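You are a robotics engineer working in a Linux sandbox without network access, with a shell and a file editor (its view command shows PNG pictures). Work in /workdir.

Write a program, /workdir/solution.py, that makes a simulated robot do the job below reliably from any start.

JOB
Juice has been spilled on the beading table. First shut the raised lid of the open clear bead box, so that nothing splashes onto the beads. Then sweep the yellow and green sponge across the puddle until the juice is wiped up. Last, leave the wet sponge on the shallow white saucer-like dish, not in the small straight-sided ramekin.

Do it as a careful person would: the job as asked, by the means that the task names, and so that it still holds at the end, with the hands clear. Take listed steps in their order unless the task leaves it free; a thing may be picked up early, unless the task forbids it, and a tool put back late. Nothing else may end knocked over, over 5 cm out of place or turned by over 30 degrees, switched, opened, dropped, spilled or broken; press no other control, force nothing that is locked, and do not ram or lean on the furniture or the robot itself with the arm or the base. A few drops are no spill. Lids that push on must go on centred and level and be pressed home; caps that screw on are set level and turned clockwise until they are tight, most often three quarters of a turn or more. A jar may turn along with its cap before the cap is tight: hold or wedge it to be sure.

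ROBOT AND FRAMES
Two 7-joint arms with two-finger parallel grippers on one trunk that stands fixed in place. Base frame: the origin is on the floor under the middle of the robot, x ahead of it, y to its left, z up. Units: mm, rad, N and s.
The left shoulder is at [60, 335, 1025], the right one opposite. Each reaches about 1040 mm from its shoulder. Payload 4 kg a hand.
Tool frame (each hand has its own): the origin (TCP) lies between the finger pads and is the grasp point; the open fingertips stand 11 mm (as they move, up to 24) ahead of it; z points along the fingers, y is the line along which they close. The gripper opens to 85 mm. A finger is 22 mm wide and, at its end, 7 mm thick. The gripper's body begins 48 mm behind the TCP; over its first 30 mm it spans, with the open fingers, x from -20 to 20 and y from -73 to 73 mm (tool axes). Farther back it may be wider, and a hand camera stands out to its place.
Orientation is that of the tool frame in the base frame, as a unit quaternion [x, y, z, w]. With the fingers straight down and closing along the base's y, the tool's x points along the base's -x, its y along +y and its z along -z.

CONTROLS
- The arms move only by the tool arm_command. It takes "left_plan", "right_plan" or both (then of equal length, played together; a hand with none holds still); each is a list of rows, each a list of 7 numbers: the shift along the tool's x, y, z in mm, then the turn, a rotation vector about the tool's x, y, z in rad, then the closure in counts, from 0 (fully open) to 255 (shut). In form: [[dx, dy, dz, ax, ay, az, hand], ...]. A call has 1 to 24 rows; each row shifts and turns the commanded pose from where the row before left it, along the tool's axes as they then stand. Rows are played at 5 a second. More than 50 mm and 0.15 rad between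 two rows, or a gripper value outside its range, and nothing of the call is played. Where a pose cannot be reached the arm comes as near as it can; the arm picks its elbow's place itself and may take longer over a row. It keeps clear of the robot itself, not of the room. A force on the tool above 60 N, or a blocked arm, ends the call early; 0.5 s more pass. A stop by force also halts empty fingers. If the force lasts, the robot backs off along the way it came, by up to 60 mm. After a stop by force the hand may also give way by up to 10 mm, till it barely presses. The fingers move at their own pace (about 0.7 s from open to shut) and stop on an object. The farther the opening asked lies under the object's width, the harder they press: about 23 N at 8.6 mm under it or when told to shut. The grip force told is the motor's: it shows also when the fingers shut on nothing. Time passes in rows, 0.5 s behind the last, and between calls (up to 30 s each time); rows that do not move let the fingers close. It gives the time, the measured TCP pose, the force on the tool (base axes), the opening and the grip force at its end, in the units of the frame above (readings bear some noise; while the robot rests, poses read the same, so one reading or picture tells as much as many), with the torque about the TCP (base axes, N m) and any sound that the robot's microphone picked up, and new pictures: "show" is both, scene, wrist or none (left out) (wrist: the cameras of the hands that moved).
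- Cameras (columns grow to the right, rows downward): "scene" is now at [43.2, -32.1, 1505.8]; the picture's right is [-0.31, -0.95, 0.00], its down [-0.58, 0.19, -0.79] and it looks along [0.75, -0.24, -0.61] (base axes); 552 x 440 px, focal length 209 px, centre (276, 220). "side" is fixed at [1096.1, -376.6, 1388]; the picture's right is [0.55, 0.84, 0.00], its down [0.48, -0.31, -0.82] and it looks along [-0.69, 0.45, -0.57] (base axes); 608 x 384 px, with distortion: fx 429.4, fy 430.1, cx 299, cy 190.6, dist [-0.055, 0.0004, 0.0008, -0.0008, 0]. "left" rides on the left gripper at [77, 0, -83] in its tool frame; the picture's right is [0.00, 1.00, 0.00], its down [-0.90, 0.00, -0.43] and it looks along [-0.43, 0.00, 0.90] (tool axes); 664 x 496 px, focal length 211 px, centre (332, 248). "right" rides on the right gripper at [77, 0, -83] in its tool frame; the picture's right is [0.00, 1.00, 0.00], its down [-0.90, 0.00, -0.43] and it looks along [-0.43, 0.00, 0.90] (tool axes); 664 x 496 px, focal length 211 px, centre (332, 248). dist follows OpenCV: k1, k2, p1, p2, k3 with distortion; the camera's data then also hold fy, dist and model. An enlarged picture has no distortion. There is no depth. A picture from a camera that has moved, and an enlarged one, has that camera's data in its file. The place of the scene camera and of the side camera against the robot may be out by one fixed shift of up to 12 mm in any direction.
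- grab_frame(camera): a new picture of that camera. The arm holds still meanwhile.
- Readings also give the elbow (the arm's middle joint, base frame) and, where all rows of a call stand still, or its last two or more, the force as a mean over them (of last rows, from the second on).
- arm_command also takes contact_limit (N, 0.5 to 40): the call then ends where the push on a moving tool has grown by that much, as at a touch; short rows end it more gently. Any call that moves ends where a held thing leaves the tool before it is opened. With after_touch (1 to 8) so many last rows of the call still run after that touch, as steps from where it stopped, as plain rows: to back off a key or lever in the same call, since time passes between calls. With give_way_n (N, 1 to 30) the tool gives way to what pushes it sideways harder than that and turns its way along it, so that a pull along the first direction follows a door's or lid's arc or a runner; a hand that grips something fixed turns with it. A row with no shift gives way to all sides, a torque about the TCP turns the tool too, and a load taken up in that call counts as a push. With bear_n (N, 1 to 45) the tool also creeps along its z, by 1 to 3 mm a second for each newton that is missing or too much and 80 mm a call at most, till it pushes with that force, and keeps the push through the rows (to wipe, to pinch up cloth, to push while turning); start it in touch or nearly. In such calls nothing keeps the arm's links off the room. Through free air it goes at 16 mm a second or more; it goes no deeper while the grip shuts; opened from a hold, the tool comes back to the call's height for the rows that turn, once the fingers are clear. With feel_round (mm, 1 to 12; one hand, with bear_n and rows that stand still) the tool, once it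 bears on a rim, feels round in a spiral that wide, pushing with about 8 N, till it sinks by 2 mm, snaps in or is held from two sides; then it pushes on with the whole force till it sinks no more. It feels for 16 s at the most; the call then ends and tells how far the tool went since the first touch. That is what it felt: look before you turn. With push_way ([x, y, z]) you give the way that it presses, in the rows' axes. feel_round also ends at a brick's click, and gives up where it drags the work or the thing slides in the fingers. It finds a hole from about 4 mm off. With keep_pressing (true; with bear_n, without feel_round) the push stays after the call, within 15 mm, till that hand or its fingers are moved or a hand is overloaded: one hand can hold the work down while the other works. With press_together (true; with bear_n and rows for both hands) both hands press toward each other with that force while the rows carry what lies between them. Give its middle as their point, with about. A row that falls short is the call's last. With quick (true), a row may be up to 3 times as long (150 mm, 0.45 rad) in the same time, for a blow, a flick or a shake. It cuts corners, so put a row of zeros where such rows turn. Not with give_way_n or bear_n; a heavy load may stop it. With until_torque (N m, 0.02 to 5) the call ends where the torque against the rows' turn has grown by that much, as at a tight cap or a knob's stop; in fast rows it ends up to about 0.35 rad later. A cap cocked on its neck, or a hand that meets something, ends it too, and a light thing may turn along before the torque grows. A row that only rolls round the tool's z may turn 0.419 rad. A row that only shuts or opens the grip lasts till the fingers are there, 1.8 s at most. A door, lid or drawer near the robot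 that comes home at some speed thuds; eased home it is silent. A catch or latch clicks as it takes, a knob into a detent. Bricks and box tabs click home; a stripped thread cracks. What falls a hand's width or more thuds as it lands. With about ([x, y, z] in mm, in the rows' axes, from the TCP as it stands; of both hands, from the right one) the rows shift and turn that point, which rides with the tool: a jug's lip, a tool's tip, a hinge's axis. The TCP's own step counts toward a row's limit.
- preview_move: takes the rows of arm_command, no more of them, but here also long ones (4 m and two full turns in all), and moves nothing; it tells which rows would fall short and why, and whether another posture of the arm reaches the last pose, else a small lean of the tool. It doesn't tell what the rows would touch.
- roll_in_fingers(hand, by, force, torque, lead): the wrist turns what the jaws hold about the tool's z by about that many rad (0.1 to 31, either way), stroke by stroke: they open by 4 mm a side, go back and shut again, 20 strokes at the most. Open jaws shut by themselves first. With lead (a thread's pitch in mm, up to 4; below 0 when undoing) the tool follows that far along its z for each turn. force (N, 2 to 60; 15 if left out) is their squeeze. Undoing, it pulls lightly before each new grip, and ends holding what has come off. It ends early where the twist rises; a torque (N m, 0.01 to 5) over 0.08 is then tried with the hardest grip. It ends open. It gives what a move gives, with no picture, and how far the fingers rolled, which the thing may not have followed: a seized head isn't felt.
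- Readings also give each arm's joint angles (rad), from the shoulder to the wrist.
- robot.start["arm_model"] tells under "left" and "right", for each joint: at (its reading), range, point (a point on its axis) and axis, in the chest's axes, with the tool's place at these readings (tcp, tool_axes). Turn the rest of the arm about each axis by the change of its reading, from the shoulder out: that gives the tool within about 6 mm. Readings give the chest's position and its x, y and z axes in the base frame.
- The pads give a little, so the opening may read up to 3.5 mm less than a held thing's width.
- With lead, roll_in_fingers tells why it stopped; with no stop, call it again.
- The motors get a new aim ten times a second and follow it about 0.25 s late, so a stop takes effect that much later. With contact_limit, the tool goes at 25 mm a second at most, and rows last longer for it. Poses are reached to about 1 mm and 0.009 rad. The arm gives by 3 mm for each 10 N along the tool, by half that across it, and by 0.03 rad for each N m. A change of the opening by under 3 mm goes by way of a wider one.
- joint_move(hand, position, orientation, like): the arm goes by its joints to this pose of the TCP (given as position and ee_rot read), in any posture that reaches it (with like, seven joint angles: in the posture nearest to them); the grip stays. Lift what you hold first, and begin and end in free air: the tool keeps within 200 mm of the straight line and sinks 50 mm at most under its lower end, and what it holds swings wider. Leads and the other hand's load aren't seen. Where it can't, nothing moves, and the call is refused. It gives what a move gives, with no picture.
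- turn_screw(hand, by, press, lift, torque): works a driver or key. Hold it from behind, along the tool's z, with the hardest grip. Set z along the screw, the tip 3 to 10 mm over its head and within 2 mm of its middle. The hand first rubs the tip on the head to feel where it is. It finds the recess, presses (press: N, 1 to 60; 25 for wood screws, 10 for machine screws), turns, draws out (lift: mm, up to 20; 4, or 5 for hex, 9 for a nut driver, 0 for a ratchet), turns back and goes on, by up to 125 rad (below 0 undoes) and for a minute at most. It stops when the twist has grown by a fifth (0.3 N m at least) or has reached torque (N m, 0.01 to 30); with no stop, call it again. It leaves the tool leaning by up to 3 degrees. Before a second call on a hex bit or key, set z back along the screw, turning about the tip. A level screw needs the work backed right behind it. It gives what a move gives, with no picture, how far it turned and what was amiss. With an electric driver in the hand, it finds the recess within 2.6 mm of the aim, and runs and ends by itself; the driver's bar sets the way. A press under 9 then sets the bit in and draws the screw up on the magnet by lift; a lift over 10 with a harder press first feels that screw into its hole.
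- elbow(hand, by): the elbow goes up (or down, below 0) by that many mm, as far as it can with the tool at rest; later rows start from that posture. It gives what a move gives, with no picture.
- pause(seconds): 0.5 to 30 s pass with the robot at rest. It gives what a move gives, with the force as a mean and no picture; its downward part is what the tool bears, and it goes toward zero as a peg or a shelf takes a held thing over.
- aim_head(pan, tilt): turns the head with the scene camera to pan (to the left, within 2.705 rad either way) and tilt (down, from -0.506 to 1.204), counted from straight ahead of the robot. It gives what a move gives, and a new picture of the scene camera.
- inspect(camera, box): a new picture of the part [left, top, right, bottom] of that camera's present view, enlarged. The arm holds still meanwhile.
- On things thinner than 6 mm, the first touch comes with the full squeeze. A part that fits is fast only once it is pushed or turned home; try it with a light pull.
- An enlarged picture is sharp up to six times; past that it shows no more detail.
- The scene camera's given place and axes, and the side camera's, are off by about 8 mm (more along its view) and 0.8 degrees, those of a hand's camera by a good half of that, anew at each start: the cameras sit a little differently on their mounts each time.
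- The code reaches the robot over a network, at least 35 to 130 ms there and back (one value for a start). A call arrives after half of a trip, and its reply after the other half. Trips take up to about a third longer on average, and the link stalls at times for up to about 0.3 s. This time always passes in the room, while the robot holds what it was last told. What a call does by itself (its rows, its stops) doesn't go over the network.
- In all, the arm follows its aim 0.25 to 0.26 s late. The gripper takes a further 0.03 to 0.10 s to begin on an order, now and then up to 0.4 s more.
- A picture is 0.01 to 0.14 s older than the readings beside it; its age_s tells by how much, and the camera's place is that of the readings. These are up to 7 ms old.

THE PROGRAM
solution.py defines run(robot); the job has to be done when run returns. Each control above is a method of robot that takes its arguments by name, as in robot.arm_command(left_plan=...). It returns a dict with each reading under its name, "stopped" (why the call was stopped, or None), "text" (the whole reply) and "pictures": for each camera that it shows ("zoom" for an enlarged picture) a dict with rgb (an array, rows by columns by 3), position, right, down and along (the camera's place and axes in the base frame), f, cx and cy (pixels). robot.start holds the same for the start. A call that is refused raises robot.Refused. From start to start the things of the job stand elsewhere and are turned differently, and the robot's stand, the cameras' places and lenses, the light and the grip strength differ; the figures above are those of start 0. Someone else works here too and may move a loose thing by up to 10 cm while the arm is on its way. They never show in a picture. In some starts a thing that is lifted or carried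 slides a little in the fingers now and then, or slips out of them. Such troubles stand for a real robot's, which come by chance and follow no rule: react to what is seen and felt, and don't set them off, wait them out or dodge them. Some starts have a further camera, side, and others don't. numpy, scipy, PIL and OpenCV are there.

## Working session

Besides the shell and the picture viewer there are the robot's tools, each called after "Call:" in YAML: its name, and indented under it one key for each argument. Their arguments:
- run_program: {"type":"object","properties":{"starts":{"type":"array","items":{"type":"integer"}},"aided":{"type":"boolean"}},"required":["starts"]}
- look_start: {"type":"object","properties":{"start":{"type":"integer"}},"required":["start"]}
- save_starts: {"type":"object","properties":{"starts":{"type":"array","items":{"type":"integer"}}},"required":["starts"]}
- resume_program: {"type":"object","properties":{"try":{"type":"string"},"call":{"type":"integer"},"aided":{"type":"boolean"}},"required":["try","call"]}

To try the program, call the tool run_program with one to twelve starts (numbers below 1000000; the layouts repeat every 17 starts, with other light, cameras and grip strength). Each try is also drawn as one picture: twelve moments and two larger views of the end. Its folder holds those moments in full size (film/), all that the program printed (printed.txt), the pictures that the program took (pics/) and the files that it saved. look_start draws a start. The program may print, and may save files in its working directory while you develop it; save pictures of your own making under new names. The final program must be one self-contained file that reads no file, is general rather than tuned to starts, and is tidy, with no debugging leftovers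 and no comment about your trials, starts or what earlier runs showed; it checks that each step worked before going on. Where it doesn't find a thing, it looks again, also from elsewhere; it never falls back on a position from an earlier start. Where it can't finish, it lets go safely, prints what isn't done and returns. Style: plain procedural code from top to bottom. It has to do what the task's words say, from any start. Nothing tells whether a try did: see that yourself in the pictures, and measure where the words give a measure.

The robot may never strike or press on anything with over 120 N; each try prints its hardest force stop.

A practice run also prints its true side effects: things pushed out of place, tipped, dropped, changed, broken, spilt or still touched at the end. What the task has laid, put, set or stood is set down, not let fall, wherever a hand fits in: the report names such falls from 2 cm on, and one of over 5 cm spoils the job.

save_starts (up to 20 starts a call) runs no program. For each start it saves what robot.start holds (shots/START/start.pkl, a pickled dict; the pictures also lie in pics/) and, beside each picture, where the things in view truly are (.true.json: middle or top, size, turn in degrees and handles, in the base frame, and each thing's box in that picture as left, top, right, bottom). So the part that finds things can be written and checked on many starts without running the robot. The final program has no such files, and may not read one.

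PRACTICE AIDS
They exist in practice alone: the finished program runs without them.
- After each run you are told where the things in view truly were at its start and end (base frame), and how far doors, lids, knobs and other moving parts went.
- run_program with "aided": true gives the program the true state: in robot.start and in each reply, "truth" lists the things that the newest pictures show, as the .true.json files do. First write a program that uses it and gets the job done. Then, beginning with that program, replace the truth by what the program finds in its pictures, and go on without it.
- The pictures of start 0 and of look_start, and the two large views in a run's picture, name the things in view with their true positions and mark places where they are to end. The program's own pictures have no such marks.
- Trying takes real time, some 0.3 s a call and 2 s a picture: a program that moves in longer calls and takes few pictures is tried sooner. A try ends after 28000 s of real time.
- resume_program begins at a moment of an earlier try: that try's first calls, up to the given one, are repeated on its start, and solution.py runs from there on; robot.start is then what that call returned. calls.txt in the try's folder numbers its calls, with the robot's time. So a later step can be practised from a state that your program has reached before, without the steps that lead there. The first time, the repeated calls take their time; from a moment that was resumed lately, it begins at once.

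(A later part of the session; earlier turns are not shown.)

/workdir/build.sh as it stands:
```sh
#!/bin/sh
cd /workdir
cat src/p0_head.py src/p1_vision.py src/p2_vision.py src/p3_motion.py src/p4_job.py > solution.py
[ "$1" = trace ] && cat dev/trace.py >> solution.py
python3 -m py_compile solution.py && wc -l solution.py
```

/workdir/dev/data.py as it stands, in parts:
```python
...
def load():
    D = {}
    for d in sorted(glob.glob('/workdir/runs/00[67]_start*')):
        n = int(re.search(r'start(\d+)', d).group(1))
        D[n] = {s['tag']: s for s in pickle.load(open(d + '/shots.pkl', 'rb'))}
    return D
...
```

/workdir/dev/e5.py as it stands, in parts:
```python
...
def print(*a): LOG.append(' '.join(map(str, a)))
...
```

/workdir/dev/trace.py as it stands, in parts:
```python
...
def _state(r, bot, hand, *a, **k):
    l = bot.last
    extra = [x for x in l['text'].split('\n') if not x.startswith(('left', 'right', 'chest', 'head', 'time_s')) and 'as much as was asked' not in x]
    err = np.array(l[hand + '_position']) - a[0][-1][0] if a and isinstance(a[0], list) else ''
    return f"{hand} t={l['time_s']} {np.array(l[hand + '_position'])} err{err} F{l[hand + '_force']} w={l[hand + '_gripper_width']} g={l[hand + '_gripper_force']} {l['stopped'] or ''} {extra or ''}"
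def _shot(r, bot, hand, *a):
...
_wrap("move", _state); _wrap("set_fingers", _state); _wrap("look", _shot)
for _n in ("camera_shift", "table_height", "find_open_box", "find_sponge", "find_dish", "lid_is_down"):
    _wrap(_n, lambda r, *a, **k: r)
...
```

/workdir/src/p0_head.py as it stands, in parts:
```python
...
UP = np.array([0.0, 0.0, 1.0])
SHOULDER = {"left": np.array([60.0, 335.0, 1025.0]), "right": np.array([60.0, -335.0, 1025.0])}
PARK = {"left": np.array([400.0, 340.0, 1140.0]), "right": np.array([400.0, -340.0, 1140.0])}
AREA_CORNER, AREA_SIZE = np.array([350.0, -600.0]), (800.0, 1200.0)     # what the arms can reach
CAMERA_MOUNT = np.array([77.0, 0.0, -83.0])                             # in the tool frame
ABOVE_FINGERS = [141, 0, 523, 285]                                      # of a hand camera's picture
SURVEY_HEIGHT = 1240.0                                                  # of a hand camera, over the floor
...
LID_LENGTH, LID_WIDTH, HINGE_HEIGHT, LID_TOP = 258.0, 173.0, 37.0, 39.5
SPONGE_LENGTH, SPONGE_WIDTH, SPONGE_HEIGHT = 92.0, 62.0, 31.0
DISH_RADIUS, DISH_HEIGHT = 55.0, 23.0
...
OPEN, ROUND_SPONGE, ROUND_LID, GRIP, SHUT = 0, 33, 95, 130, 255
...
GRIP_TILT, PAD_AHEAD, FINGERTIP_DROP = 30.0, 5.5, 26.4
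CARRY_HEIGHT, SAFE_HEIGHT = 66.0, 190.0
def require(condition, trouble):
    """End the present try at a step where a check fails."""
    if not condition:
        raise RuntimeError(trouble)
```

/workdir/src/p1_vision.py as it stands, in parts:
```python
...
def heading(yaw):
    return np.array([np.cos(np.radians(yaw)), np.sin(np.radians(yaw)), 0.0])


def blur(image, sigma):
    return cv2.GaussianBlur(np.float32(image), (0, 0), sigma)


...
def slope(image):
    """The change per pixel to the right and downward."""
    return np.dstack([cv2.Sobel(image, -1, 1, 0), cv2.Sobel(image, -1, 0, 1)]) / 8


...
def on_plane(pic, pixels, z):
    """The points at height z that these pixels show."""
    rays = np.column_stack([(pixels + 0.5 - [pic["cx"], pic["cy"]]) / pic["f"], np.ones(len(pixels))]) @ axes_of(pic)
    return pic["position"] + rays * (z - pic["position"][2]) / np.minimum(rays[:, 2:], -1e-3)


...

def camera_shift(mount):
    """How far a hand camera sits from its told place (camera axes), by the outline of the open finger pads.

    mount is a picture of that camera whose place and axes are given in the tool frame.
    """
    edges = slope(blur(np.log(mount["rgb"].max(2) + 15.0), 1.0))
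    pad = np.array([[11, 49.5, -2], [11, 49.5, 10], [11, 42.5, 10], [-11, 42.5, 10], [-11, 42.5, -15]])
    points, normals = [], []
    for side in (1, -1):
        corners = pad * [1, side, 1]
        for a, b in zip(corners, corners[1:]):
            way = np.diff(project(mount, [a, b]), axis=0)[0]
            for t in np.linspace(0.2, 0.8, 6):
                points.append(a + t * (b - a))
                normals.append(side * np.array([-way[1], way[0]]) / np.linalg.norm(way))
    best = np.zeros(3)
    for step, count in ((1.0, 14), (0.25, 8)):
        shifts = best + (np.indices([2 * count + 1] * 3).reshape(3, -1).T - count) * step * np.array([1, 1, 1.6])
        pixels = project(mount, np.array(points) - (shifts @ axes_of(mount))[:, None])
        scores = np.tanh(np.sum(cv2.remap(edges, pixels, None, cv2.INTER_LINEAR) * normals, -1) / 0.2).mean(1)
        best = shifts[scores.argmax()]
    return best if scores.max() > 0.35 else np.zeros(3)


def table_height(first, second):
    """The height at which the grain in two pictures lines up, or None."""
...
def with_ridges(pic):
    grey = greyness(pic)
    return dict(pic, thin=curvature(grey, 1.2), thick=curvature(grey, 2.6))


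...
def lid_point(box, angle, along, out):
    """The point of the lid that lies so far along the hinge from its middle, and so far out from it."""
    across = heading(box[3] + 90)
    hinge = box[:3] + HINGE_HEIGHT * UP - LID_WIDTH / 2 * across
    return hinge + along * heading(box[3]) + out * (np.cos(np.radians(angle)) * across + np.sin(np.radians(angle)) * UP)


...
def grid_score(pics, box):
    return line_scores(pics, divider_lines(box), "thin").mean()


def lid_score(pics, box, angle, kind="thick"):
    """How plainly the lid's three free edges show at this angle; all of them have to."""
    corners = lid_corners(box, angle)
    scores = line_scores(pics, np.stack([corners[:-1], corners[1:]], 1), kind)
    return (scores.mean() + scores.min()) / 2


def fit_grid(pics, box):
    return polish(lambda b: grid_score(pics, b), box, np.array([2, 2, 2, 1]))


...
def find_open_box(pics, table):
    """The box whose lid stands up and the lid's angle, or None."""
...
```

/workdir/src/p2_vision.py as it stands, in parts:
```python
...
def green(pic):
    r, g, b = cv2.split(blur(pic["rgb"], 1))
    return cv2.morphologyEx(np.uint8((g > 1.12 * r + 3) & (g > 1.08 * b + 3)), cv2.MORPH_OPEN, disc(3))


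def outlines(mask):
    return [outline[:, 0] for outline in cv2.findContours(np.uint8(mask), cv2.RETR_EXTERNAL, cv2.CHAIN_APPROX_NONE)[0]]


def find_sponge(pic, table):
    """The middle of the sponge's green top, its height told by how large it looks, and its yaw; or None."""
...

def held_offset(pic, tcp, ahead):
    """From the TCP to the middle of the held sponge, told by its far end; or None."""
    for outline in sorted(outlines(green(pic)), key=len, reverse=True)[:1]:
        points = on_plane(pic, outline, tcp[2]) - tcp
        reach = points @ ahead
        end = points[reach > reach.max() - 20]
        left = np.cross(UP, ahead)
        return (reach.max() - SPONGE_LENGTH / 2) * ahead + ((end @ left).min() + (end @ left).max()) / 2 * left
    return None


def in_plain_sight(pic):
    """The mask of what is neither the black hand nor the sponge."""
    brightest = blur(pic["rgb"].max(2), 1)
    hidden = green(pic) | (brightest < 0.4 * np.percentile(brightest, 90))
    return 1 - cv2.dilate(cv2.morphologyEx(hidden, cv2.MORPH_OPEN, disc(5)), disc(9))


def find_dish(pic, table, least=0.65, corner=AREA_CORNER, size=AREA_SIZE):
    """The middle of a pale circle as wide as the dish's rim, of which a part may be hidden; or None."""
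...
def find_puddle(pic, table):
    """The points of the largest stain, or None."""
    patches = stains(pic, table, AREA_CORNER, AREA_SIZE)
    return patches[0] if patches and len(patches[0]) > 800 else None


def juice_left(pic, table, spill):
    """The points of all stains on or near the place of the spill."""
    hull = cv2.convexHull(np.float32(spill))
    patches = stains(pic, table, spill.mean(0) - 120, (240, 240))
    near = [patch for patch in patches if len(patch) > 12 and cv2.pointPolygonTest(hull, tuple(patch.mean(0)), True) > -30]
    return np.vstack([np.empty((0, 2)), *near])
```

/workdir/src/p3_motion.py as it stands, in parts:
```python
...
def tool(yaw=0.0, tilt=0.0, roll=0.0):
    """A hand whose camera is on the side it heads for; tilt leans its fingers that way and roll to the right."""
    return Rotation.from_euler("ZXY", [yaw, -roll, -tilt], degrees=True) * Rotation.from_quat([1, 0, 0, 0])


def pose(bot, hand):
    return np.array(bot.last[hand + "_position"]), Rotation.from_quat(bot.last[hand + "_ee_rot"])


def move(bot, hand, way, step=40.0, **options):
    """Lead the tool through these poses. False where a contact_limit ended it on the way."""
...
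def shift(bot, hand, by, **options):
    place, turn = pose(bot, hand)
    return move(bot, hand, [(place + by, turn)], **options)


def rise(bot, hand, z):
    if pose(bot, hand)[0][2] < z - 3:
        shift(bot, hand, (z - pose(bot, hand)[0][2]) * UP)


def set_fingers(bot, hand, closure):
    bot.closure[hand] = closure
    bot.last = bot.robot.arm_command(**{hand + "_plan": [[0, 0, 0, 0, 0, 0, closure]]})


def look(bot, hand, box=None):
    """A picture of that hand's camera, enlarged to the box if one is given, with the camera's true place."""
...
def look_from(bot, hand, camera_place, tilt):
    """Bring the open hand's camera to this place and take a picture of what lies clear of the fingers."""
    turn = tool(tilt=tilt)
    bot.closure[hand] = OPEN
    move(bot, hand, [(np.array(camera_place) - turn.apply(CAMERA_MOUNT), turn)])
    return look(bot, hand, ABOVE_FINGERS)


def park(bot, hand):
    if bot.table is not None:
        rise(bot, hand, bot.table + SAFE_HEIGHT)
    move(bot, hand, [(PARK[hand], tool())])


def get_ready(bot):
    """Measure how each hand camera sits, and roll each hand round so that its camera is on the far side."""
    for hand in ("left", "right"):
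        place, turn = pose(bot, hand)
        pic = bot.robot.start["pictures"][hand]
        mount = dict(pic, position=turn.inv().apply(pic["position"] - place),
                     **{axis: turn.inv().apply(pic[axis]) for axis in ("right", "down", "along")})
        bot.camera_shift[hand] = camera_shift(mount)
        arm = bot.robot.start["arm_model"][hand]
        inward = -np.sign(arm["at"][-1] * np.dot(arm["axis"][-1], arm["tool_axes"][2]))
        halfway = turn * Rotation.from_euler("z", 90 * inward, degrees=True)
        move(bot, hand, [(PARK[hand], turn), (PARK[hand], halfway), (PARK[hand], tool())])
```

```bash
cd /workdir; python3 - <<'E'
import re
s=open('src/p0_head.py').read()
s=s.replace('''PARK = {"left": np.array([400.0, 340.0, 1140.0]), "right": np.array([400.0, -340.0, 1140.0])}
''','''PARK = {"left": np.array([480.0, 360.0, 1140.0]), "right": np.array([480.0, -360.0, 1140.0])}
PARK_JOINTS = [0.0, 0.3, 0.0, 1.25, 0.0, 1.6, 0.0]                      # elbow up, joints far from their limits
''')
open('src/p0_head.py','w').write(s)

s=open('src/p1_vision.py').read()
a=s.index('def camera_shift'); b=s.index('    edges = slope(blur(np.log(mount')
s=s[:a]+'''def camera_shift(reply, hand):
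    """How far a hand camera sits from its told place (camera axes), by the outline of the open finger pads."""
    pic, to_tool = reply["pictures"][hand], Rotation.from_quat(reply[hand + "_ee_rot"]).inv()
    mount = dict(pic, position=to_tool.apply(pic["position"] - reply[hand + "_position"]),
                 **{axis: to_tool.apply(pic[axis]) for axis in ("right", "down", "along")})
'''+s[b:]
open('src/p1_vision.py','w').write(s)

s=open('src/p2_vision.py').read()
a=s.index('def held_offset'); b=s.index('def in_plain_sight')
s=s[:a]+'''def held_offset(pic, tcp):
    """From the TCP to the middle of the sponge that is held straight ahead, told by its far end; or None."""
    patches = outlines(green(pic))
    if not patches:
        return None
    points = on_plane(pic, max(patches, key=len), tcp[2]) - tcp
    end = points[points[:, 0] > points[:, 0].max() - 20]
    return np.array([end[:, 0].max() - SPONGE_LENGTH / 2, (end[:, 1].min() + end[:, 1].max()) / 2, 0])


'''+s[b:]
open('src/p2_vision.py','w').write(s)

s=open('src/p3_motion.py').read()
a=s.index('def park')
s=s[:a]+'''def get_ready(bot):
    """Bring the arms to the park pose, rolled round so that the hand cameras are on the far side."""
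    for hand in ("left", "right"):
        bot.last = bot.robot.joint_move(hand=hand, position=PARK[hand].tolist(), orientation=tool().as_quat().tolist(),
                                        like=PARK_JOINTS)
        require(not bot.last["stopped"], f"the {hand} hand was stopped: {bot.last['stopped']}")
'''
open('src/p3_motion.py','w').write(s)
E
cat > src/p4_job.py <<'E'


# ---------------------------------------------------------------- step 1: the lid

def survey_boxes(bot):
    """Look for the open box, from more places if need be. Gives the box and its lid's angle, or None."""
    for x, y in ((660, 110), (620, 310), (580, 20)):
        pics = [with_ridges(look_from(bot, "left", [x, y + side, SURVEY_HEIGHT], 20)) for side in (100, -100)]
        bot.table = bot.table or table_height(*pics)
        found = bot.table and find_open_box(pics, bot.table)
        if found:
            return found
    return None


def round_lid(box, angle):
    """The pose with one finger on each side of the lid's near end; as it sinks, the lid rests on the lower finger."""
    side = 1 if heading(box[3])[0] > 0 else -1
    turn = tool(box[3] + 90 * (1 - side), 50, side * np.clip((90 - angle) / 2, -10, 40))
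    tip = lid_point(box, angle, side * (26 - LID_LENGTH / 2), 140)
    return tip - turn.apply([0, -side * 30.5 * np.clip((70 - angle) / 40, 0, 1), 19]), turn


def lower_lid(bot, box, angle):
    """Ease the lid down between the fingers, and draw them out from under it when it is nearly shut."""
    place, turn = round_lid(box, angle)
    move(bot, "left", [(place - turn.apply([0, 0, 110]), turn)])
    pics = [with_ridges(look(bot, "left", ABOVE_FINGERS))]
    now = fit_grid(pics, box)
    require(grid_score(pics, now) > 0.25 and np.linalg.norm(now[:2] - box[:2]) < 15, "the box is not where it was")
    require(move(bot, "left", [(place, turn)], step=15, contact_limit=5), "the fingers met something beside the lid")
    bot.closure["left"] = ROUND_LID
    arc = [round_lid(box, a) for a in np.linspace(angle - 5, 8, 19)]
    require(move(bot, "left", arc, step=15, contact_limit=12), "the lid does not give way")
    shift(bot, "left", -60 * np.sign(heading(box[3])[0]) * heading(box[3]), step=5)


def leave_box(bot):
    """Where the left hand is down at the box, draw it back along its fingers."""
    place, turn = pose(bot, "left")
    if bot.box is not None and place[2] < bot.table + HINGE_HEIGHT + LID_WIDTH:
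        shift(bot, "left", turn.apply([0, 0, -100]))


def lid_is_down(bot):
    """Whether the lid's edges show lying on the box rather than raised. Notes where the box stands now."""
    leave_box(bot)
    for offset in ([-150, 40], [-100, -20], [-180, 100]):
        pics = [with_ridges(look_from(bot, "left", [*(bot.box[:2] + offset), bot.table + 440], 20))]
        box = fit_grid(pics, bot.box)
        if grid_score(pics, box) > 0.3:
            bot.box = np.array([*box[:2], *bot.box[2:]])
            raised = max(lid_score(pics, box, angle) for angle in np.arange(50.0, 119.0))
            if lid_score(pics, box, 0, "thin") > raised:
                return True
    return False


def press_lid(bot):
    """Press the lid home near its catch. The touch has to come at a shut lid's height, and tells the table's."""
    turn = tool(tilt=GRIP_TILT)
    touch = lid_point(bot.box, 0, -60 * np.sign(heading(bot.box[3])[0]), 150) - turn.apply([0, 0, 24])
    touch[2] = bot.table + LID_TOP + FINGERTIP_DROP
    bot.closure["left"] = SHUT
    move(bot, "left", [(touch + 70 * UP, turn), (touch + 25 * UP, turn)])
    touched = not move(bot, "left", [(touch - 15 * UP, turn)], step=4, contact_limit=6)
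    error = pose(bot, "left")[0][2] - touch[2]
    rise(bot, "left", bot.table + SAFE_HEIGHT)
    require(touched and abs(error) < 10, "the lid does not lie at a shut lid's height")
    bot.table += error


def shut_lid(bot):
    if bot.box is None or not lid_is_down(bot):
        found = survey_boxes(bot)
        require(found, "no open box is in sight")
        bot.box, angle = found
        lower_lid(bot, bot.box, angle)
        require(lid_is_down(bot), "the lid is still up")
    press_lid(bot)
    bot.closure["left"] = OPEN
    move(bot, "left", [(PARK["left"], tool())])


# ---------------------------------------------------------------- holding the sponge

def survey_table(bot):
    """Look down on the table for the sponge, the dish and the puddle. Gives the sponge's top and yaw."""
    sponge = dish = None
    for x, y in ((620, -100), (620, -330), (580, 60), (720, -200)):
        pic = look_from(bot, "right", [x, y, bot.table + 510], 10)
        sponge = sponge or find_sponge(pic, bot.table)
        if dish is None:
            dish = find_dish(pic, bot.table)
        if bot.spill is None:
            bot.spill = bot.juice = find_puddle(pic, bot.table)
        if sponge and dish is not None and bot.spill is not None:
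            break
    require(sponge, "the sponge is not in sight")
    require(bot.spill is not None, "the puddle is not in sight")
    bot.dish = dish
    return sponge


def holding(bot):
    return bot.closure["right"] == GRIP and bot.last["right_gripper_force"] > 2


def grip_pose(middle, yaw, z):
    """The pose at height z for a sponge with this middle, heading along it away from the shoulder."""
    away = middle - SHOULDER["right"]
    bearing = np.degrees(np.arctan2(away[1], away[0]))
    yaw = bearing + (yaw - bearing + 90) % 180 - 90
    return np.array([*middle[:2], z]) - PAD_AHEAD * heading(yaw), tool(yaw, GRIP_TILT)


def pick_up_sponge(bot):
    """Hover till the sponge is seen to lie right under the hand, grip it gently by its sides and lift it a little."""
    rise(bot, "right", bot.table + SAFE_HEIGHT)
    middle, yaw = survey_table(bot)
    bot.closure["right"] = ROUND_SPONGE
    move(bot, "right", [grip_pose(middle, yaw, bot.table + SAFE_HEIGHT)])
    for _ in range(5):
        move(bot, "right", [grip_pose(middle, yaw, max(middle[2], bot.table + SPONGE_HEIGHT) + 60)])
        seen = find_sponge(look(bot, "right"), bot.table)
        require(seen, "the sponge is not where it was")
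        steady = np.linalg.norm(seen[0][:2] - middle[:2]) < 3
        middle, yaw = seen
        if steady:
            break
    top = middle[2] if middle[2] > bot.table + SPONGE_HEIGHT + 12 else bot.table + SPONGE_HEIGHT
    move(bot, "right", [grip_pose(middle, yaw, top + 35)], step=15)
    move(bot, "right", [grip_pose(middle, yaw, top - 2)], step=5, contact_limit=3)
    require(pose(bot, "right")[0][2] < top + 6, "the fingers met something beside the sponge")
    set_fingers(bot, "right", GRIP)
    require(holding(bot), "the fingers closed on nothing")
    bot.held = PAD_AHEAD * heading(0)
    rise(bot, "right", max(bot.table + CARRY_HEIGHT, top + 12))
    require(holding(bot), "the sponge slipped out")


def box_distance(box, point):
    offset = [(point[:2] - box[:2]) @ heading(box[3] + turn)[:2] for turn in (0, 90)]
    return np.linalg.norm(np.maximum(np.abs(offset) - [LID_LENGTH / 2, LID_WIDTH / 2], 0))


def carry(bot, goal):
    """Carry the sponge low, round the box, till its middle is over the goal and the hand heads straight ahead."""
    start, turn = pose(bot, "right")
    yaw = np.degrees(np.arctan2(*turn.apply([1, 0, 0])[1::-1]))
    end = np.array([*goal[:2], bot.table + CARRY_HEIGHT]) - bot.held
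    way = []
    for t in np.linspace(0, 1, int(np.linalg.norm(end - start) / 25) + 2)[:-1]:
        place = np.array([*(start + t * (end - start))[:2], max(start[2], end[2])])
        outward = np.array([*(place[:2] - bot.box[:2]), 0])
        while box_distance(bot.box, place) < 80:
            place += 2 * outward / np.linalg.norm(outward)
        way.append((place, tool(yaw * (1 - t), GRIP_TILT)))
    move(bot, "right", way + [(end, tool(0, GRIP_TILT))], step=30)
    require(holding(bot), "the sponge slipped out")


def watch(bot):
    """Note how the sponge sits in the hand and where the dish is now. Gives the picture and whether the dish shows."""
    pic = look(bot, "right")
    held = held_offset(pic, pose(bot, "right")[0])
    if held is not None and np.linalg.norm(held) < SPONGE_LENGTH / 2:
        bot.held = held
    dish = None if bot.dish is None else find_dish(pic, bot.table, 0.65, bot.dish[:2] - 180, (360, 360))
    if dish is not None:
        bot.dish = dish
    return pic, dish is not None


def dish_is_under(pic, table, point, within):
    """Whether the bits of rim that show beside the sponge belong to a dish about this point."""
    dish = find_dish(pic, table, 0.45, point[:2] - 80, (160, 160))
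    return dish is not None and np.linalg.norm(dish[:2] - point[:2]) < within


def lower_sponge(bot):
    """Lower the sponge till it touches. Gives whether it did."""
    depth = pose(bot, "right")[0][2] - bot.table - FINGERTIP_DROP + 4
    return not shift(bot, "right", -depth * UP, step=4, contact_limit=2)


def let_go(bot):
    set_fingers(bot, "right", ROUND_SPONGE)
    shift(bot, "right", 60 * UP, step=10)


# ---------------------------------------------------------------- step 2: the juice

def stroke_end(bot, x, edge, side):
    """Where a stroke toward that side ends: past the juice's edge, as far as the box and the dish leave room."""
    for past in np.arange(SPONGE_WIDTH / 2, 12 - SPONGE_WIDTH / 2, -2.0):
        end = np.array([x, edge + side * past])
        flank = end + np.outer([-1, 0, 1], [SPONGE_LENGTH / 2, 0]) + [0, side * SPONGE_WIDTH / 2]
        clear_of_dish = bot.dish is None or np.linalg.norm(flank - bot.dish[:2], axis=1).min() > DISH_RADIUS + 20
        if clear_of_dish and min(box_distance(bot.box, point) for point in flank) > 15:
            break
    return end


def sweep(bot, x, right, left):
    """Set the sponge down beside the juice and sweep it to and fro between these two edges with a light push."""
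    carry(bot, stroke_end(bot, x, left, 1))
    require(lower_sponge(bot), "the sponge did not touch the table")
    for edge, side in ((right, -1), (left, 1)) * 2:
        watch(bot)
        place, turn = pose(bot, "right")
        end = np.array([*stroke_end(bot, x, edge, side), place[2]]) - bot.held
        move(bot, "right", [(end, tool(0, GRIP_TILT))], step=10, bear_n=3, push_way=turn.inv().apply(-UP).tolist())
        require(holding(bot), "the sponge slipped out")
    rise(bot, "right", bot.table + CARRY_HEIGHT)


def wipe_up(bot):
    if not holding(bot):
        pick_up_sponge(bot)
    rise(bot, "right", bot.table + CARRY_HEIGHT)
    (near, right), (far, left) = bot.juice.min(0), bot.juice.max(0)
    swath = min(far - near + 1, SPONGE_LENGTH - 8)
    for x in np.linspace(near + swath / 2, far - swath / 2, int((far - near) / swath) + 1):
        sweep(bot, x, right, left)
    carry(bot, [bot.spill[:, 0].min() - 85, bot.spill[:, 1].mean()])
    bot.juice = juice_left(watch(bot)[0], bot.table, bot.spill)
    require(len(bot.juice) == 0, "juice is left on the table")


# ---------------------------------------------------------------- step 3: the dish

def centre_over_dish(bot):
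    """Look at the dish from just behind till it is seen to stay put, then bring the sponge over it. False if lost."""
    for _ in range(5):
        before = bot.dish
        for offset in ([-35, 0], [-20, 90], [-110, 0]):
            carry(bot, before[:2] + offset)
            if watch(bot)[1]:
                break
        else:
            return False
        if np.linalg.norm(bot.dish - before) < 5:
            carry(bot, bot.dish)
            if dish_is_under(look(bot, "right"), bot.table, bot.dish, 6):
                return True
    return False


def leave_on_dish(bot):
    if not holding(bot):
        pick_up_sponge(bot)
    centred = bot.dish is not None and centre_over_dish(bot)
    if not centred:
        carry(bot, bot.spill.mean(0))
    lower_sponge(bot)
    let_go(bot)
    require(centred, "the dish is not in sight, so the sponge was put down for a look from above")
    pic = look(bot, "right")
    sponge = find_sponge(pic, bot.table)
    require(sponge and dish_is_under(pic, bot.table, sponge[0], 18), "the sponge does not lie in the dish's middle")


# ---------------------------------------------------------------- the job

def clear_hands(bot):
    """Set down what is still held and bring both hands away from the table."""
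    if holding(bot):
        lower_sponge(bot)
        let_go(bot)
    leave_box(bot)
    for hand in ("right", "left"):
        if bot.table:
            rise(bot, hand, bot.table + SAFE_HEIGHT)
        move(bot, hand, [(PARK[hand], tool())])


def attempt(bot, step, tries):
    """Try a step till its checks pass. Gives whether they did."""
    for _ in range(tries):
        try:
            step(bot)
            return True
        except (RuntimeError, bot.robot.Refused) as trouble:
            print(f"{step.__name__}: {trouble}")
    return False


def run(robot):
    bot = SimpleNamespace(robot=robot, last=robot.start, closure={"left": OPEN, "right": OPEN},
                          camera_shift={hand: camera_shift(robot.start, hand) for hand in ("left", "right")},
                          table=None, box=None, dish=None, spill=None, juice=None, held=None)
    shut = attempt(bot, get_ready, 2) and attempt(bot, shut_lid, 3)
    wiped = shut and attempt(bot, wipe_up, 8)
    laid = (wiped or holding(bot)) and attempt(bot, leave_on_dish, 6)
    clear = attempt(bot, clear_hands, 2)
    for done, what in ((shut, "shutting the lid"), (wiped, "wiping up the juice"),
                       (laid, "leaving the sponge on the dish"), (clear, "clearing the hands")):
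        if not done:
            print(f"Not done: {what}")
E
python3 - <<'E'
s=open('/workdir/dev/trace.py').read()
s=s.replace('"find_dish", "lid_is_down")','"find_dish", "lid_is_down", "held_offset")')
s=s.replace("{l['stopped'] or ''}","{(l['stopped'] or '')[:150]}")
open('/workdir/dev/trace.py','w').write(s)
E
./build.sh trace; python3 -m pyflakes solution.py 2>/dev/null | head; python3 - <<'E'
import pickle,sys
sys.path.insert(0,'/tmp')
exec(''.join(open(f'/workdir/src/{f}.py').read() for f in ('p0_head','p1_vision','p2_vision','p3_motion','p4_job')))
s=pickle.load(open('/workdir/shots/0/start.pkl','rb')); print(camera_shift(s,'left'),camera_shift(s,'right'),tool().as_quat())
S=pickle.load(open('/workdir/runs/008_start34/shots.pkl','rb'))
for i in (11,13,23,24): print(dish_is_under(S[i]['pic'],740,np.array([537,-231.]),6),dish_is_under(S[i]['pic'],740,np.array([557,-231.]),6))
E
```

```text
737 solution.py
[ 2.  -4.5  9.2] [ 2.5 -3.   0.4] [1. 0. 0. 0.]
True False
True False
True False
True False
```

Call:
run_program:
  starts: [52,53,54,55,56,57,58,67]

```text
start 52: the program ran to its end; ended at 112 s after 53 calls; force stops 0; side effects: none; picture: runs/009_start52/film.png
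truly, at the start (base frame, mm): far bead box lid middle [821.0, 105.0, 864.0], turned to 100.0 degrees (shut 0.0, open 115.0); sponge middle [626.0, 64.0, 756.0]; repair dish middle [555.0, -132.0, 752.0], turned 39.0 degrees
truly, at the end (base frame, mm): far bead box lid middle [821.0, 208.0, 778.0], turned to -0.0 degrees (shut 0.0, open 115.0); sponge middle [554.0, -133.0, 779.0]; repair dish middle [555.0, -132.0, 752.0], turned 39.0 degrees
truly, parts that move: far bead box lid turns from 0 (shut) to 115 (open) degrees: 100 at the start, -0 to 100 on the way, -0 at the end; near bead box lid turns from 0 (shut) to 115 (open) degrees: -0 at the start, -0 to -0 on the way, -0 at the end

start 53: the program ran to its end; ended at 111 s after 51 calls; force stops 0; side effects: none; picture: runs/009_start53/film.png
truly, at the start (base frame, mm): far bead box lid middle [771.0, 55.0, 864.0], turned to 100.0 degrees (shut 0.0, open 115.0); sponge middle [495.0, -80.0, 756.0]; repair dish middle [526.0, -210.0, 752.0], turned -177.0 degrees; aqua bead middle [623.0, 326.0, 749.0], turned -109.0 degrees
truly, at the end (base frame, mm): far bead box lid middle [772.0, 160.0, 778.0], turned to -0.0 degrees (shut 0.0, open 115.0); sponge middle [523.0, -210.0, 779.0]; repair dish middle [526.0, -210.0, 752.0], turned -177.0 degrees; short bracelet bar middle [552.0, 602.0, 803.0], turned -142.0 degrees; aqua bead middle [623.0, 338.0, 749.0], turned -98.0 degrees; aqua bead middle [623.0, 326.0, 749.0], turned -109.0 degrees; bracelet price sign middle [562.0, 598.0, 804.0], turned -142.0 degrees; aqua bead middle [637.0, 328.0, 749.0], turned 172.0 degrees; aqua bead middle [635.0, 312.0, 749.0], turned 0.0 degrees; aqua bead middle [635.0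, 297.0, 749.0], turned -35.0 degrees; aqua bead middle [636.0, 285.0, 749.0], turned 71.0 degrees; aqua bead middle [651.0, 325.0, 749.0], turned -108.0 degrees; aqua bead middle [648.0, 296.0, 749.0], turned 44.0 degrees; silver link middle [839.0, 573.0, 1028.0], turned to 0.0 degrees (shut 0.0, open 75.0); aqua bead middle [650.0, 285.0, 749.0], turned 91.0 degrees; blue link middle [686.0, 667.0, 908.0], turned to 0.0 degrees (shut 0.0, open 75.0)
truly, parts that move: far bead box lid turns from 0 (shut) to 115 (open) degrees: 100 at the start, -0 to 100 on the way, -0 at the end; silver link turns from 0 (shut) to 75 (open) degrees: 0 at the start, 0 to 0 on the way, 0 at the end; blue link turns from 0 (shut) to 75 (open) degrees: 0 at the start, 0 to 0 on the way, 0 at the end; blue link turns from 0 (shut) to 75 (open) degrees: 0 at the start, 0 to 0 on the way, 0 at the end; near bead box lid turns from 0 (shut) to 115 (open) degrees: -0 at the start, -0 to -0 on the way, -0 at the end; blue link turns from 0 (shut) to 75 (open) degrees: 0 at the start, 0 to 0 on the way, 0 at the end

start 54: the program ran to its end; ended at 109 s after 51 calls; force stops 0; side effects: none; picture: runs/009_start54/film.png
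truly, at the start (base frame, mm): far bead box lid middle [871.0, 55.0, 864.0], turned to 100.0 degrees (shut 0.0, open 115.0); sponge middle [633.0, 68.0, 756.0]; repair dish middle [678.0, -272.0, 752.0], turned 105.0 degrees
truly, at the end (base frame, mm): far bead box lid middle [872.0, 158.0, 778.0], turned to -0.0 degrees (shut 0.0, open 115.0); sponge middle [676.0, -272.0, 779.0]; repair dish middle [678.0, -272.0, 752.0], turned 105.0 degrees; short bracelet bar middle [652.0, 602.0, 803.0], turned -142.0 degrees; bracelet price sign middle [662.0, 598.0, 804.0], turned -142.0 degrees
truly, parts that move: far bead box lid turns from 0 (shut) to 115 (open) degrees: 100 at the start, -0 to 100 on the way, -0 at the end; near bead box lid turns from 0 (shut) to 115 (open) degrees: -0 at the start, -0 to -0 on the way, -0 at the end

start 55: the program ran to its end; ended at 55 s after 16 calls; force stops 0; side effects: sponge was laid on the spill, not wiped over it; picture: runs/009_start55/film.png
truly, at the start (base frame, mm): far bead box lid middle [771.0, 55.0, 864.0], turned to 100.0 degrees (shut 0.0, open 115.0); sponge middle [485.0, 67.0, 756.0]; repair dish middle [628.0, -253.0, 752.0], turned 37.0 degrees
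truly, at the end (base frame, mm): far bead box lid middle [772.0, 160.0, 778.0], turned to -0.0 degrees (shut 0.0, open 115.0); sponge middle [485.0, 67.0, 756.0]; repair dish middle [628.0, -253.0, 752.0], turned 37.0 degrees; grey bead middle [670.0, 227.0, 748.0], turned -51.0 degrees; grey bead middle [670.0, 217.0, 748.0], turned 135.0 degrees; grey bead middle [671.0, 208.0, 748.0], turned 38.0 degrees; grey bead middle [681.0, 217.0, 748.0], turned -12.0 degrees; grey bead middle [680.0, 208.0, 748.0], turned 8.0 degrees; lilac bead middle [675.0, 354.0, 748.0], turned 154.0 degrees; lilac bead middle [684.0, 354.0, 748.0], turned 113.0 degrees; lilac bead middle [684.0, 363.0, 748.0], turned -163.0 degrees; lilac bead middle [675.0, 374.0, 748.0], turned -9.0 degrees; lilac bead middle [695.0, 354.0, 748.0], turned -90.0 degrees; lilac bead middle [694.0, 363.0, 748.0], turned -97.0 degrees; lilac bead middle [684.0, 384.0, 748.0], turned -160.0 degrees; lilac bead middle [695.0, 374.0, 748.0], turned 95.0 degrees
truly, parts that move: far bead box lid turns from 0 (shut) to 115 (open) degrees: 100 at the start, -0 to 100 on the way, -0 at the end; blue link turns from 0 (shut) to 75 (open) degrees: 0 at the start, 0 to 0 on the way, 0 at the end; blue link turns from 0 (shut) to 75 (open) degrees: 0 at the start, 0 to 0 on the way, 0 at the end; near bead box lid turns from 0 (shut) to 115 (open) degrees: -0 at the start, -0 to -0 on the way, -0 at the end
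shut_lid: the left hand cannot reach its aim
shut_lid: the left hand cannot reach its aim
shut_lid: the left hand cannot reach its aim
clear_hands: the left hand cannot reach its aim
clear_hands: the left hand cannot reach its aim
Not done: shutting the lid
Not done: wiping up the juice
Not done: leaving the sponge on the dish
Not done: clearing the hands

start 56: the program ran to its end; ended at 111 s after 51 calls; force stops 0; side effects: none; picture: runs/009_start56/film.png
truly, at the start (base frame, mm): far bead box lid middle [771.0, 105.0, 864.0], turned to 100.0 degrees (shut 0.0, open 115.0); sponge middle [524.0, -60.0, 756.0]; repair dish middle [647.0, -196.0, 752.0], turned -166.0 degrees
truly, at the end (base frame, mm): far bead box lid middle [771.0, 207.0, 778.0], turned to -0.0 degrees (shut 0.0, open 115.0); sponge middle [645.0, -196.0, 779.0]; repair dish middle [647.0, -196.0, 752.0], turned -166.0 degrees; aqua bead middle [649.0, 321.0, 749.0], turned -119.0 degrees; short bracelet bar middle [552.0, 652.0, 803.0], turned -142.0 degrees; grey bead middle [668.0, 273.0, 748.0], turned -59.0 degrees; grey bead middle [659.0, 253.0, 748.0], turned -5.0 degrees; silver link middle [848.0, 606.0, 1078.0], turned to -0.1 degrees (shut 0.0, open 75.0); near bead box lid middle [743.0, 398.0, 778.0], turned to -0.0 degrees (shut 0.0, open 115.0)
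truly, parts that move: far bead box lid turns from 0 (shut) to 115 (open) degrees: 100 at the start, -0 to 100 on the way, -0 at the end; silver link turns from 0 (shut) to 75 (open) degrees: -0.1 at the start, -0.1 to -0.1 on the way, -0.1 at the end; near bead box lid turns from 0 (shut) to 115 (open) degrees: -0 at the start, -0 to -0 on the way, -0 at the end

start 57: the program ran to its end; ended at 108 s after 53 calls; force stops 0; side effects: none; picture: runs/009_start57/film.png
truly, at the start (base frame, mm): far bead box lid middle [871.0, 5.0, 864.0], turned to 100.0 degrees (shut 0.0, open 115.0); sponge middle [664.0, -62.0, 756.0]; repair dish middle [798.0, -314.0, 752.0], turned 80.0 degrees
truly, at the end (base frame, mm): far bead box lid middle [872.0, 110.0, 778.0], turned to -0.0 degrees (shut 0.0, open 115.0); sponge middle [799.0, -315.0, 779.0]; repair dish middle [798.0, -314.0, 752.0], turned 80.0 degrees; short bracelet bar middle [652.0, 552.0, 803.0], turned -142.0 degrees; bracelet price sign middle [662.0, 548.0, 804.0], turned -142.0 degrees
truly, parts that move: far bead box lid turns from 0 (shut) to 115 (open) degrees: 100 at the start, -0 to 100 on the way, -0 at the end; near bead box lid turns from 0 (shut) to 115 (open) degrees: -0 at the start, -0 to -0 on the way, -0 at the end

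start 58: the program ran to its end; ended at 114 s after 53 calls; force stops 0; side effects: none; picture: runs/009_start58/film.png
truly, at the start (base frame, mm): far bead box lid middle [821.0, 56.0, 864.0], turned to 100.0 degrees (shut 0.0, open 115.0); sponge middle [582.0, 13.0, 756.0]; repair dish middle [720.0, -277.0, 752.0], turned 88.0 degrees
truly, at the end (base frame, mm): far bead box lid middle [820.0, 157.0, 778.0], turned to -0.0 degrees (shut 0.0, open 115.0); sponge middle [718.0, -279.0, 779.0]; repair dish middle [720.0, -277.0, 752.0], turned 88.0 degrees; short bracelet bar middle [602.0, 602.0, 803.0], turned -142.0 degrees; bracelet price sign middle [612.0, 598.0, 804.0], turned -142.0 degrees; aqua bead middle [685.0, 312.0, 749.0], turned 0.0 degrees; aqua bead middle [685.0, 297.0, 749.0], turned -35.0 degrees; aqua bead middle [686.0, 285.0, 749.0], turned 71.0 degrees
truly, parts that move: far bead box lid turns from 0 (shut) to 115 (open) degrees: 100 at the start, -0 to 100 on the way, -0 at the end; near bead box lid turns from 0 (shut) to 115 (open) degrees: -0 at the start, -0 to -0 on the way, -0 at the end; tool drawer slides from 0 (shut) to 340 (open) mm: 0 at the start, 0 to 0 on the way, 0 at the end

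start 67: the program ran to its end; ended at 54 s after 16 calls; force stops 0; side effects: sponge was laid on the spill, not wiped over it; picture: runs/009_start67/film.png
truly, at the start (base frame, mm): far bead box lid middle [771.0, 55.0, 864.0], turned to 100.0 degrees (shut 0.0, open 115.0); sponge middle [719.0, 12.0, 756.0]; repair dish middle [501.0, -220.0, 752.0], turned 175.0 degrees; near bead box lid middle [743.0, 348.0, 778.0], turned to -0.0 degrees (shut 0.0, open 115.0); short bracelet bar middle [552.0, 602.0, 803.0], turned -142.0 degrees; near bead box middle [743.0, 347.0, 758.0], turned -90.0 degrees
truly, at the end (base frame, mm): far bead box lid middle [771.0, 158.0, 778.0], turned to -0.0 degrees (shut 0.0, open 115.0); sponge middle [719.0, 12.0, 756.0]; repair dish middle [501.0, -220.0, 752.0], turned 175.0 degrees; grey bead middle [659.0, 215.0, 748.0], turned 121.0 degrees; grey bead middle [659.0, 204.0, 748.0], turned -3.0 degrees; grey bead middle [668.0, 225.0, 748.0], turned -59.0 degrees; grey bead middle [669.0, 205.0, 748.0], turned 37.0 degrees; grey bead middle [679.0, 205.0, 748.0], turned 1.0 degrees; lilac bead middle [675.0, 354.0, 748.0], turned 154.0 degrees; lilac bead middle [684.0, 354.0, 748.0], turned 113.0 degrees; lilac bead middle [684.0, 363.0, 748.0], turned -163.0 degrees; lilac bead middle [695.0, 354.0, 748.0], turned -90.0 degrees; lilac bead middle [684.0, 373.0, 748.0], turned -146.0 degrees; lilac bead middle [694.0, 363.0, 748.0], turned -97.0 degrees; lilac bead middle [684.0, 384.0, 748.0], turned -160.0 degrees; lilac bead middle [695.0, 383.0, 748.0], turned -3.0 degrees
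truly, parts that move: far bead box lid turns from 0 (shut) to 115 (open) degrees: 100 at the start, -0 to 100 on the way, -0 at the end; near bead box lid turns from 0 (shut) to 115 (open) degrees: -0 at the start, -0 to -0 on the way, -0 at the end; blue link turns from 0 (shut) to 75 (open) degrees: 0 at the start, 0 to 0 on the way, 0 at the end; blue link turns from 0 (shut) to 75 (open) degrees: 0 at the start, 0 to 0 on the way, 0 at the end
shut_lid: the left hand cannot reach its aim
shut_lid: the left hand cannot reach its aim
shut_lid: the left hand cannot reach its aim
clear_hands: the left hand cannot reach its aim
clear_hands: the left hand cannot reach its aim
Not done: shutting the lid
Not done: wiping up the juice
Not done: leaving the sponge on the dish
Not done: clearing the hands
```

```bash
cd /workdir; cut -c1-200 runs/009_start55/log.txt | sed -n 7,22p; echo; grep -h "t=4[0-9]\|t=5[0-9]" runs/009_start53/log.txt | cut -c1-130; echo; sed -n 25,200p runs/009_start52/log.txt | cut -c1-140 | grep -v "^look"; python3 - <<'E'
import pickle
for n in (53,55,67):
    S=pickle.load(open(f'/workdir/runs/009_start{n}/shots.pkl','rb'))
    for s in S[:4]: print(n,s['read']['left_position'],s['read']['left_joint angles'],s['read']['left_elbow'])
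E
```

```text
table_height: 743.0
find_open_box: (array([772.4, 158.4, 741.4,  -0. ]), np.float64(101.0))
move: left t=26.8 [573.   40.7 998.3] err[ 2.5  3.3 -0.1] F[-0.3, 0.5, -0.5] w=85.1 g=0.0  
look: #2
move: left t=32.0 [653.8  42.3 926.5] err[-1.  -1.8 -1.5] F[0.6, 0.3, -0.4] w=85.1 g=0.0  
move: left t=41.0 [654.4 194.7 827.2] err[-0.5 -0.4  0.3] F[0.0, -0.6, -0.9] w=53.2 g=0.4  
move: left t=44.2 [594.8 196.  827.7] err[0.4 1.3 0.5] F[-0.2, 0.1, -0.2] w=53.2 g=0.1  ['heard: click']
move RAISED the left hand cannot reach its aim
lid_is_down RAISED the left hand cannot reach its aim
move RAISED the left hand cannot reach its aim
lid_is_down RAISED the left hand cannot reach its aim
move RAISED the left hand cannot reach its aim
lid_is_down RAISED the left hand cannot reach its aim
move RAISED the left hand cannot reach its aim
move RAISED the left hand cannot reach its aim

move: left t=40.3 [650.4 193.4 827.1] err[-1.7  0.3  1.3] F[-0.1, 0.2, -0.8] w=53.5 g=0.3  
move: left t=43.7 [592.3 191.3 826.2] err[ 1.9 -2.2 -0.9] F[-0.2, 0.3, -0.1] w=53.5 g=0.0  ['heard: click']
move: left t=49.1 [532.3 224.9 865.3] err[ 16.6  -7.8 -10.1] F[0.0, -0.8, -0.7] w=53.5 g=0.0  
move: left t=52.4 [ 573.3  195.6 1079. ] err[-2.3 -0.7  1.3] F[0.8, -0.1, -1.0] w=85.3 g=0.0  
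move: left t=54.9 [696.  223.  828.7] err[-1.9  2.9 -4.2] F[-0.2, -0.1, -0.5] w=0.1 g=16.6  
move: left t=57.1 [698.6 218.5 805.8] err[ 0.7 -1.6 12.9] F[-0.6, 0.4, 0.0] w=0.1 g=20.1 stopped in row 8 (left hand): the force o
move: left t=58.7 [695.6 217.  933.4] err[-3.  -1.5  1.4] F[-0.3, 0.4, -0.8] w=0.1 g=16.7  

find_dish: [ 556.  -132.   762.9]
find_puddle: (4655, array([710., -92.]), array([789.,  -6.]))
move: right t=63.8 [626.5  55.2 932.2] err[1.2 0.2 2.3] F[-0.3, 0.4, 0.3] w=74.5 g=0.0  
move: right t=65.1 [625.2  55.7 840.1] err[-0.1  0.7 -0.1] F[0.1, -0.2, 1.0] w=74.5 g=0.1  
find_sponge: (array([626.4,  64.7, 773.8]), 67.06816864013672)
move: right t=66.2 [624.2  59.1 833.9] err[-0.  -0.6  0.1] F[0.2, -0.1, 0.1] w=74.5 g=0.0  
find_sponge: (array([626.8,  64.7, 773.2]), 67.12448120117188)
move: right t=67.4 [624.8  59.2 804.7] err[ 0.2 -0.5 -1.2] F[0.1, -0.6, 1.0] w=74.5 g=0.0  
move: right t=69.8 [625.2  59.7 769.3] err[0.6 0.  0.4] F[1.0, -0.5, -0.1] w=74.5 g=0.0  
set_fingers: right t=71.7 [625.3  59.6 772. ] err F[-0.6, -0.5, 3.4] w=43.2 g=7.3  
move: right t=72.7 [623.9  60.5 803.5] err[-1.4  0.9 -2.4] F[0.2, 0.1, 0.4] w=42.5 g=5.7  
move: right t=76.0 [745.5  24.8 806.1] err[ 1.  -0.2  0.2] F[0.2, -1.4, -0.2] w=42.5 g=5.7  
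move: right t=78.6 [745.2  24.2 775.3] err[-0.3 -0.6 13. ] F[-1.2, 0.0, 1.5] w=42.5 g=6.5 stopped in row 10 (right hand): the force on the t
held_offset: [ 7.6 -1.   0. ]
find_dish: None
move: right t=82.5 [ 741.3 -120.6  772.7] err[-1.1  1.4 -2.6] F[0.5, 1.4, 2.9] w=43.1 g=6.7  
held_offset: [8.6 0.2 0. ]
find_dish: None
move: right t=86.4 [742.6  19.9 772.6] err[ 1.2 -4.9 -0.1] F[-0.2, -2.2, 2.4] w=43.1 g=7.1  
held_offset: [ 8.9 -2.8  0. ]
find_dish: None
move: right t=90.3 [ 740.9 -114.8  772.6] err[-0.2  5.4  0. ] F[0.3, 1.5, 2.7] w=43.1 g=6.5  
held_offset: [8.8 0.6 0. ]
find_dish: None
move: right t=94.0 [741.3  19.  772.5] err[ 0.1 -5.4 -0.1] F[-0.1, -0.4, 2.6] w=43.1 g=6.6  
move: right t=94.9 [740.4  21.9 806. ] err[-0.9  2.9  0.1] F[-0.2, -0.2, 0.2] w=42.7 g=5.8  
move: right t=97.3 [616.4 -47.8 805.3] err[ 0.2  2.4 -0.6] F[1.2, 0.4, 0.4] w=42.7 g=5.6  
held_offset: [ 7.6 -1.6  0. ]
find_dish: [ 556.  -133.   762.9]
juice_left: 0
move: right t=99.6 [ 512.3 -131.1  805.5] err[-1.1  0.3 -0.4] F[-1.0, -0.6, 0.0] w=42.7 g=5.9  
held_offset: [ 7.8 -1.   0. ]
find_dish: [ 556.  -133.   762.9]
move: right t=101.0 [ 548.1 -133.3  804.9] err[-0.1 -1.3 -1. ] F[-0.4, -0.1, -0.6] w=42.7 g=6.0  
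find_dish: [ 555.  -133.   762.9]
move: right t=102.7 [ 548.7 -133.   794.2] err[ 0.6  0.3 31.9] F[0.1, -0.2, 1.4] w=42.7 g=6.4 stopped in row 5 (right hand): the force on th
set_fingers: right t=103.9 [ 548.4 -133.1  793.9] err F[0.2, -0.3, 0.3] w=74.0 g=0.1  
move: right t=106.0 [ 548.3 -132.6  854.6] err[-0.1  0.5  0.7] F[-0.1, 0.0, 0.3] w=74.0 g=0.0  
find_sponge: (array([ 554.9, -133.7,  798.4]), 179.58209228515625)
find_dish: [ 554.9 -132.7  762.9]
move: right t=107.3 [ 548.6 -132.8  929.7] err[ 0.3 -0.2 -0.2] F[-0.2, -1.0, -0.3] w=74.0 g=0.1  
move: right t=109.8 [ 481.1 -360.1 1138.6] err[ 1.1 -0.1 -1.4] F[0.1, -0.6, -0.4] w=74.0 g=0.0  
move: left t=111.5 [ 479.4  359.8 1140.7] err[-0.6 -0.2  0.7] F[-0.2, -0.3, -0.5] w=85.2 g=0.0  
53 [617.0, 210.3, 1135.2] [0.215, 0.372, -0.068, 1.171, 0.124, 1.262, -0.291] [211.1, 302.5, 1415.3]
53 [616.2, 10.6, 1135.1] [0.592, 0.618, -0.058, 0.77, 0.241, 1.471, -0.625] [263.4, 201.1, 1367.6]
53 [570.2, 37.4, 1002.4] [1.272, 0.471, 0.593, 1.873, 1.014, 0.456, -1.611] [124.0, 146.7, 1397.7]
53 [573.3, 195.6, 1079.0] [0.428, 0.283, 0.148, 1.482, 0.072, 1.04, -0.316] [170.4, 287.1, 1428.3]
55 [618.7, 209.9, 1136.2] [0.258, 0.377, 0.003, 1.159, 0.087, 1.271, -0.265] [211.5, 295.4, 1418.3]
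55 [614.6, 9.0, 1136.6] [0.62, 0.618, 0.005, 0.763, 0.195, 1.477, -0.606] [260.0, 194.5, 1372.2]
55 [573.0, 40.7, 998.3] [1.251, 0.476, 0.578, 1.874, 1.03, 0.456, -1.62] [130.2, 147.9, 1398.1]
67 [615.2, 208.9, 1134.6] [0.213, 0.37, -0.075, 1.176, 0.129, 1.26, -0.297] [209.9, 305.0, 1417.7]
67 [616.0, 10.5, 1136.3] [0.59, 0.62, -0.065, 0.763, 0.244, 1.478, -0.625] [265.4, 198.4, 1366.9]
67 [569.4, 37.9, 999.5] [1.265, 0.473, 0.59, 1.873, 0.998, 0.452, -1.592] [125.4, 145.2, 1398.8]
```

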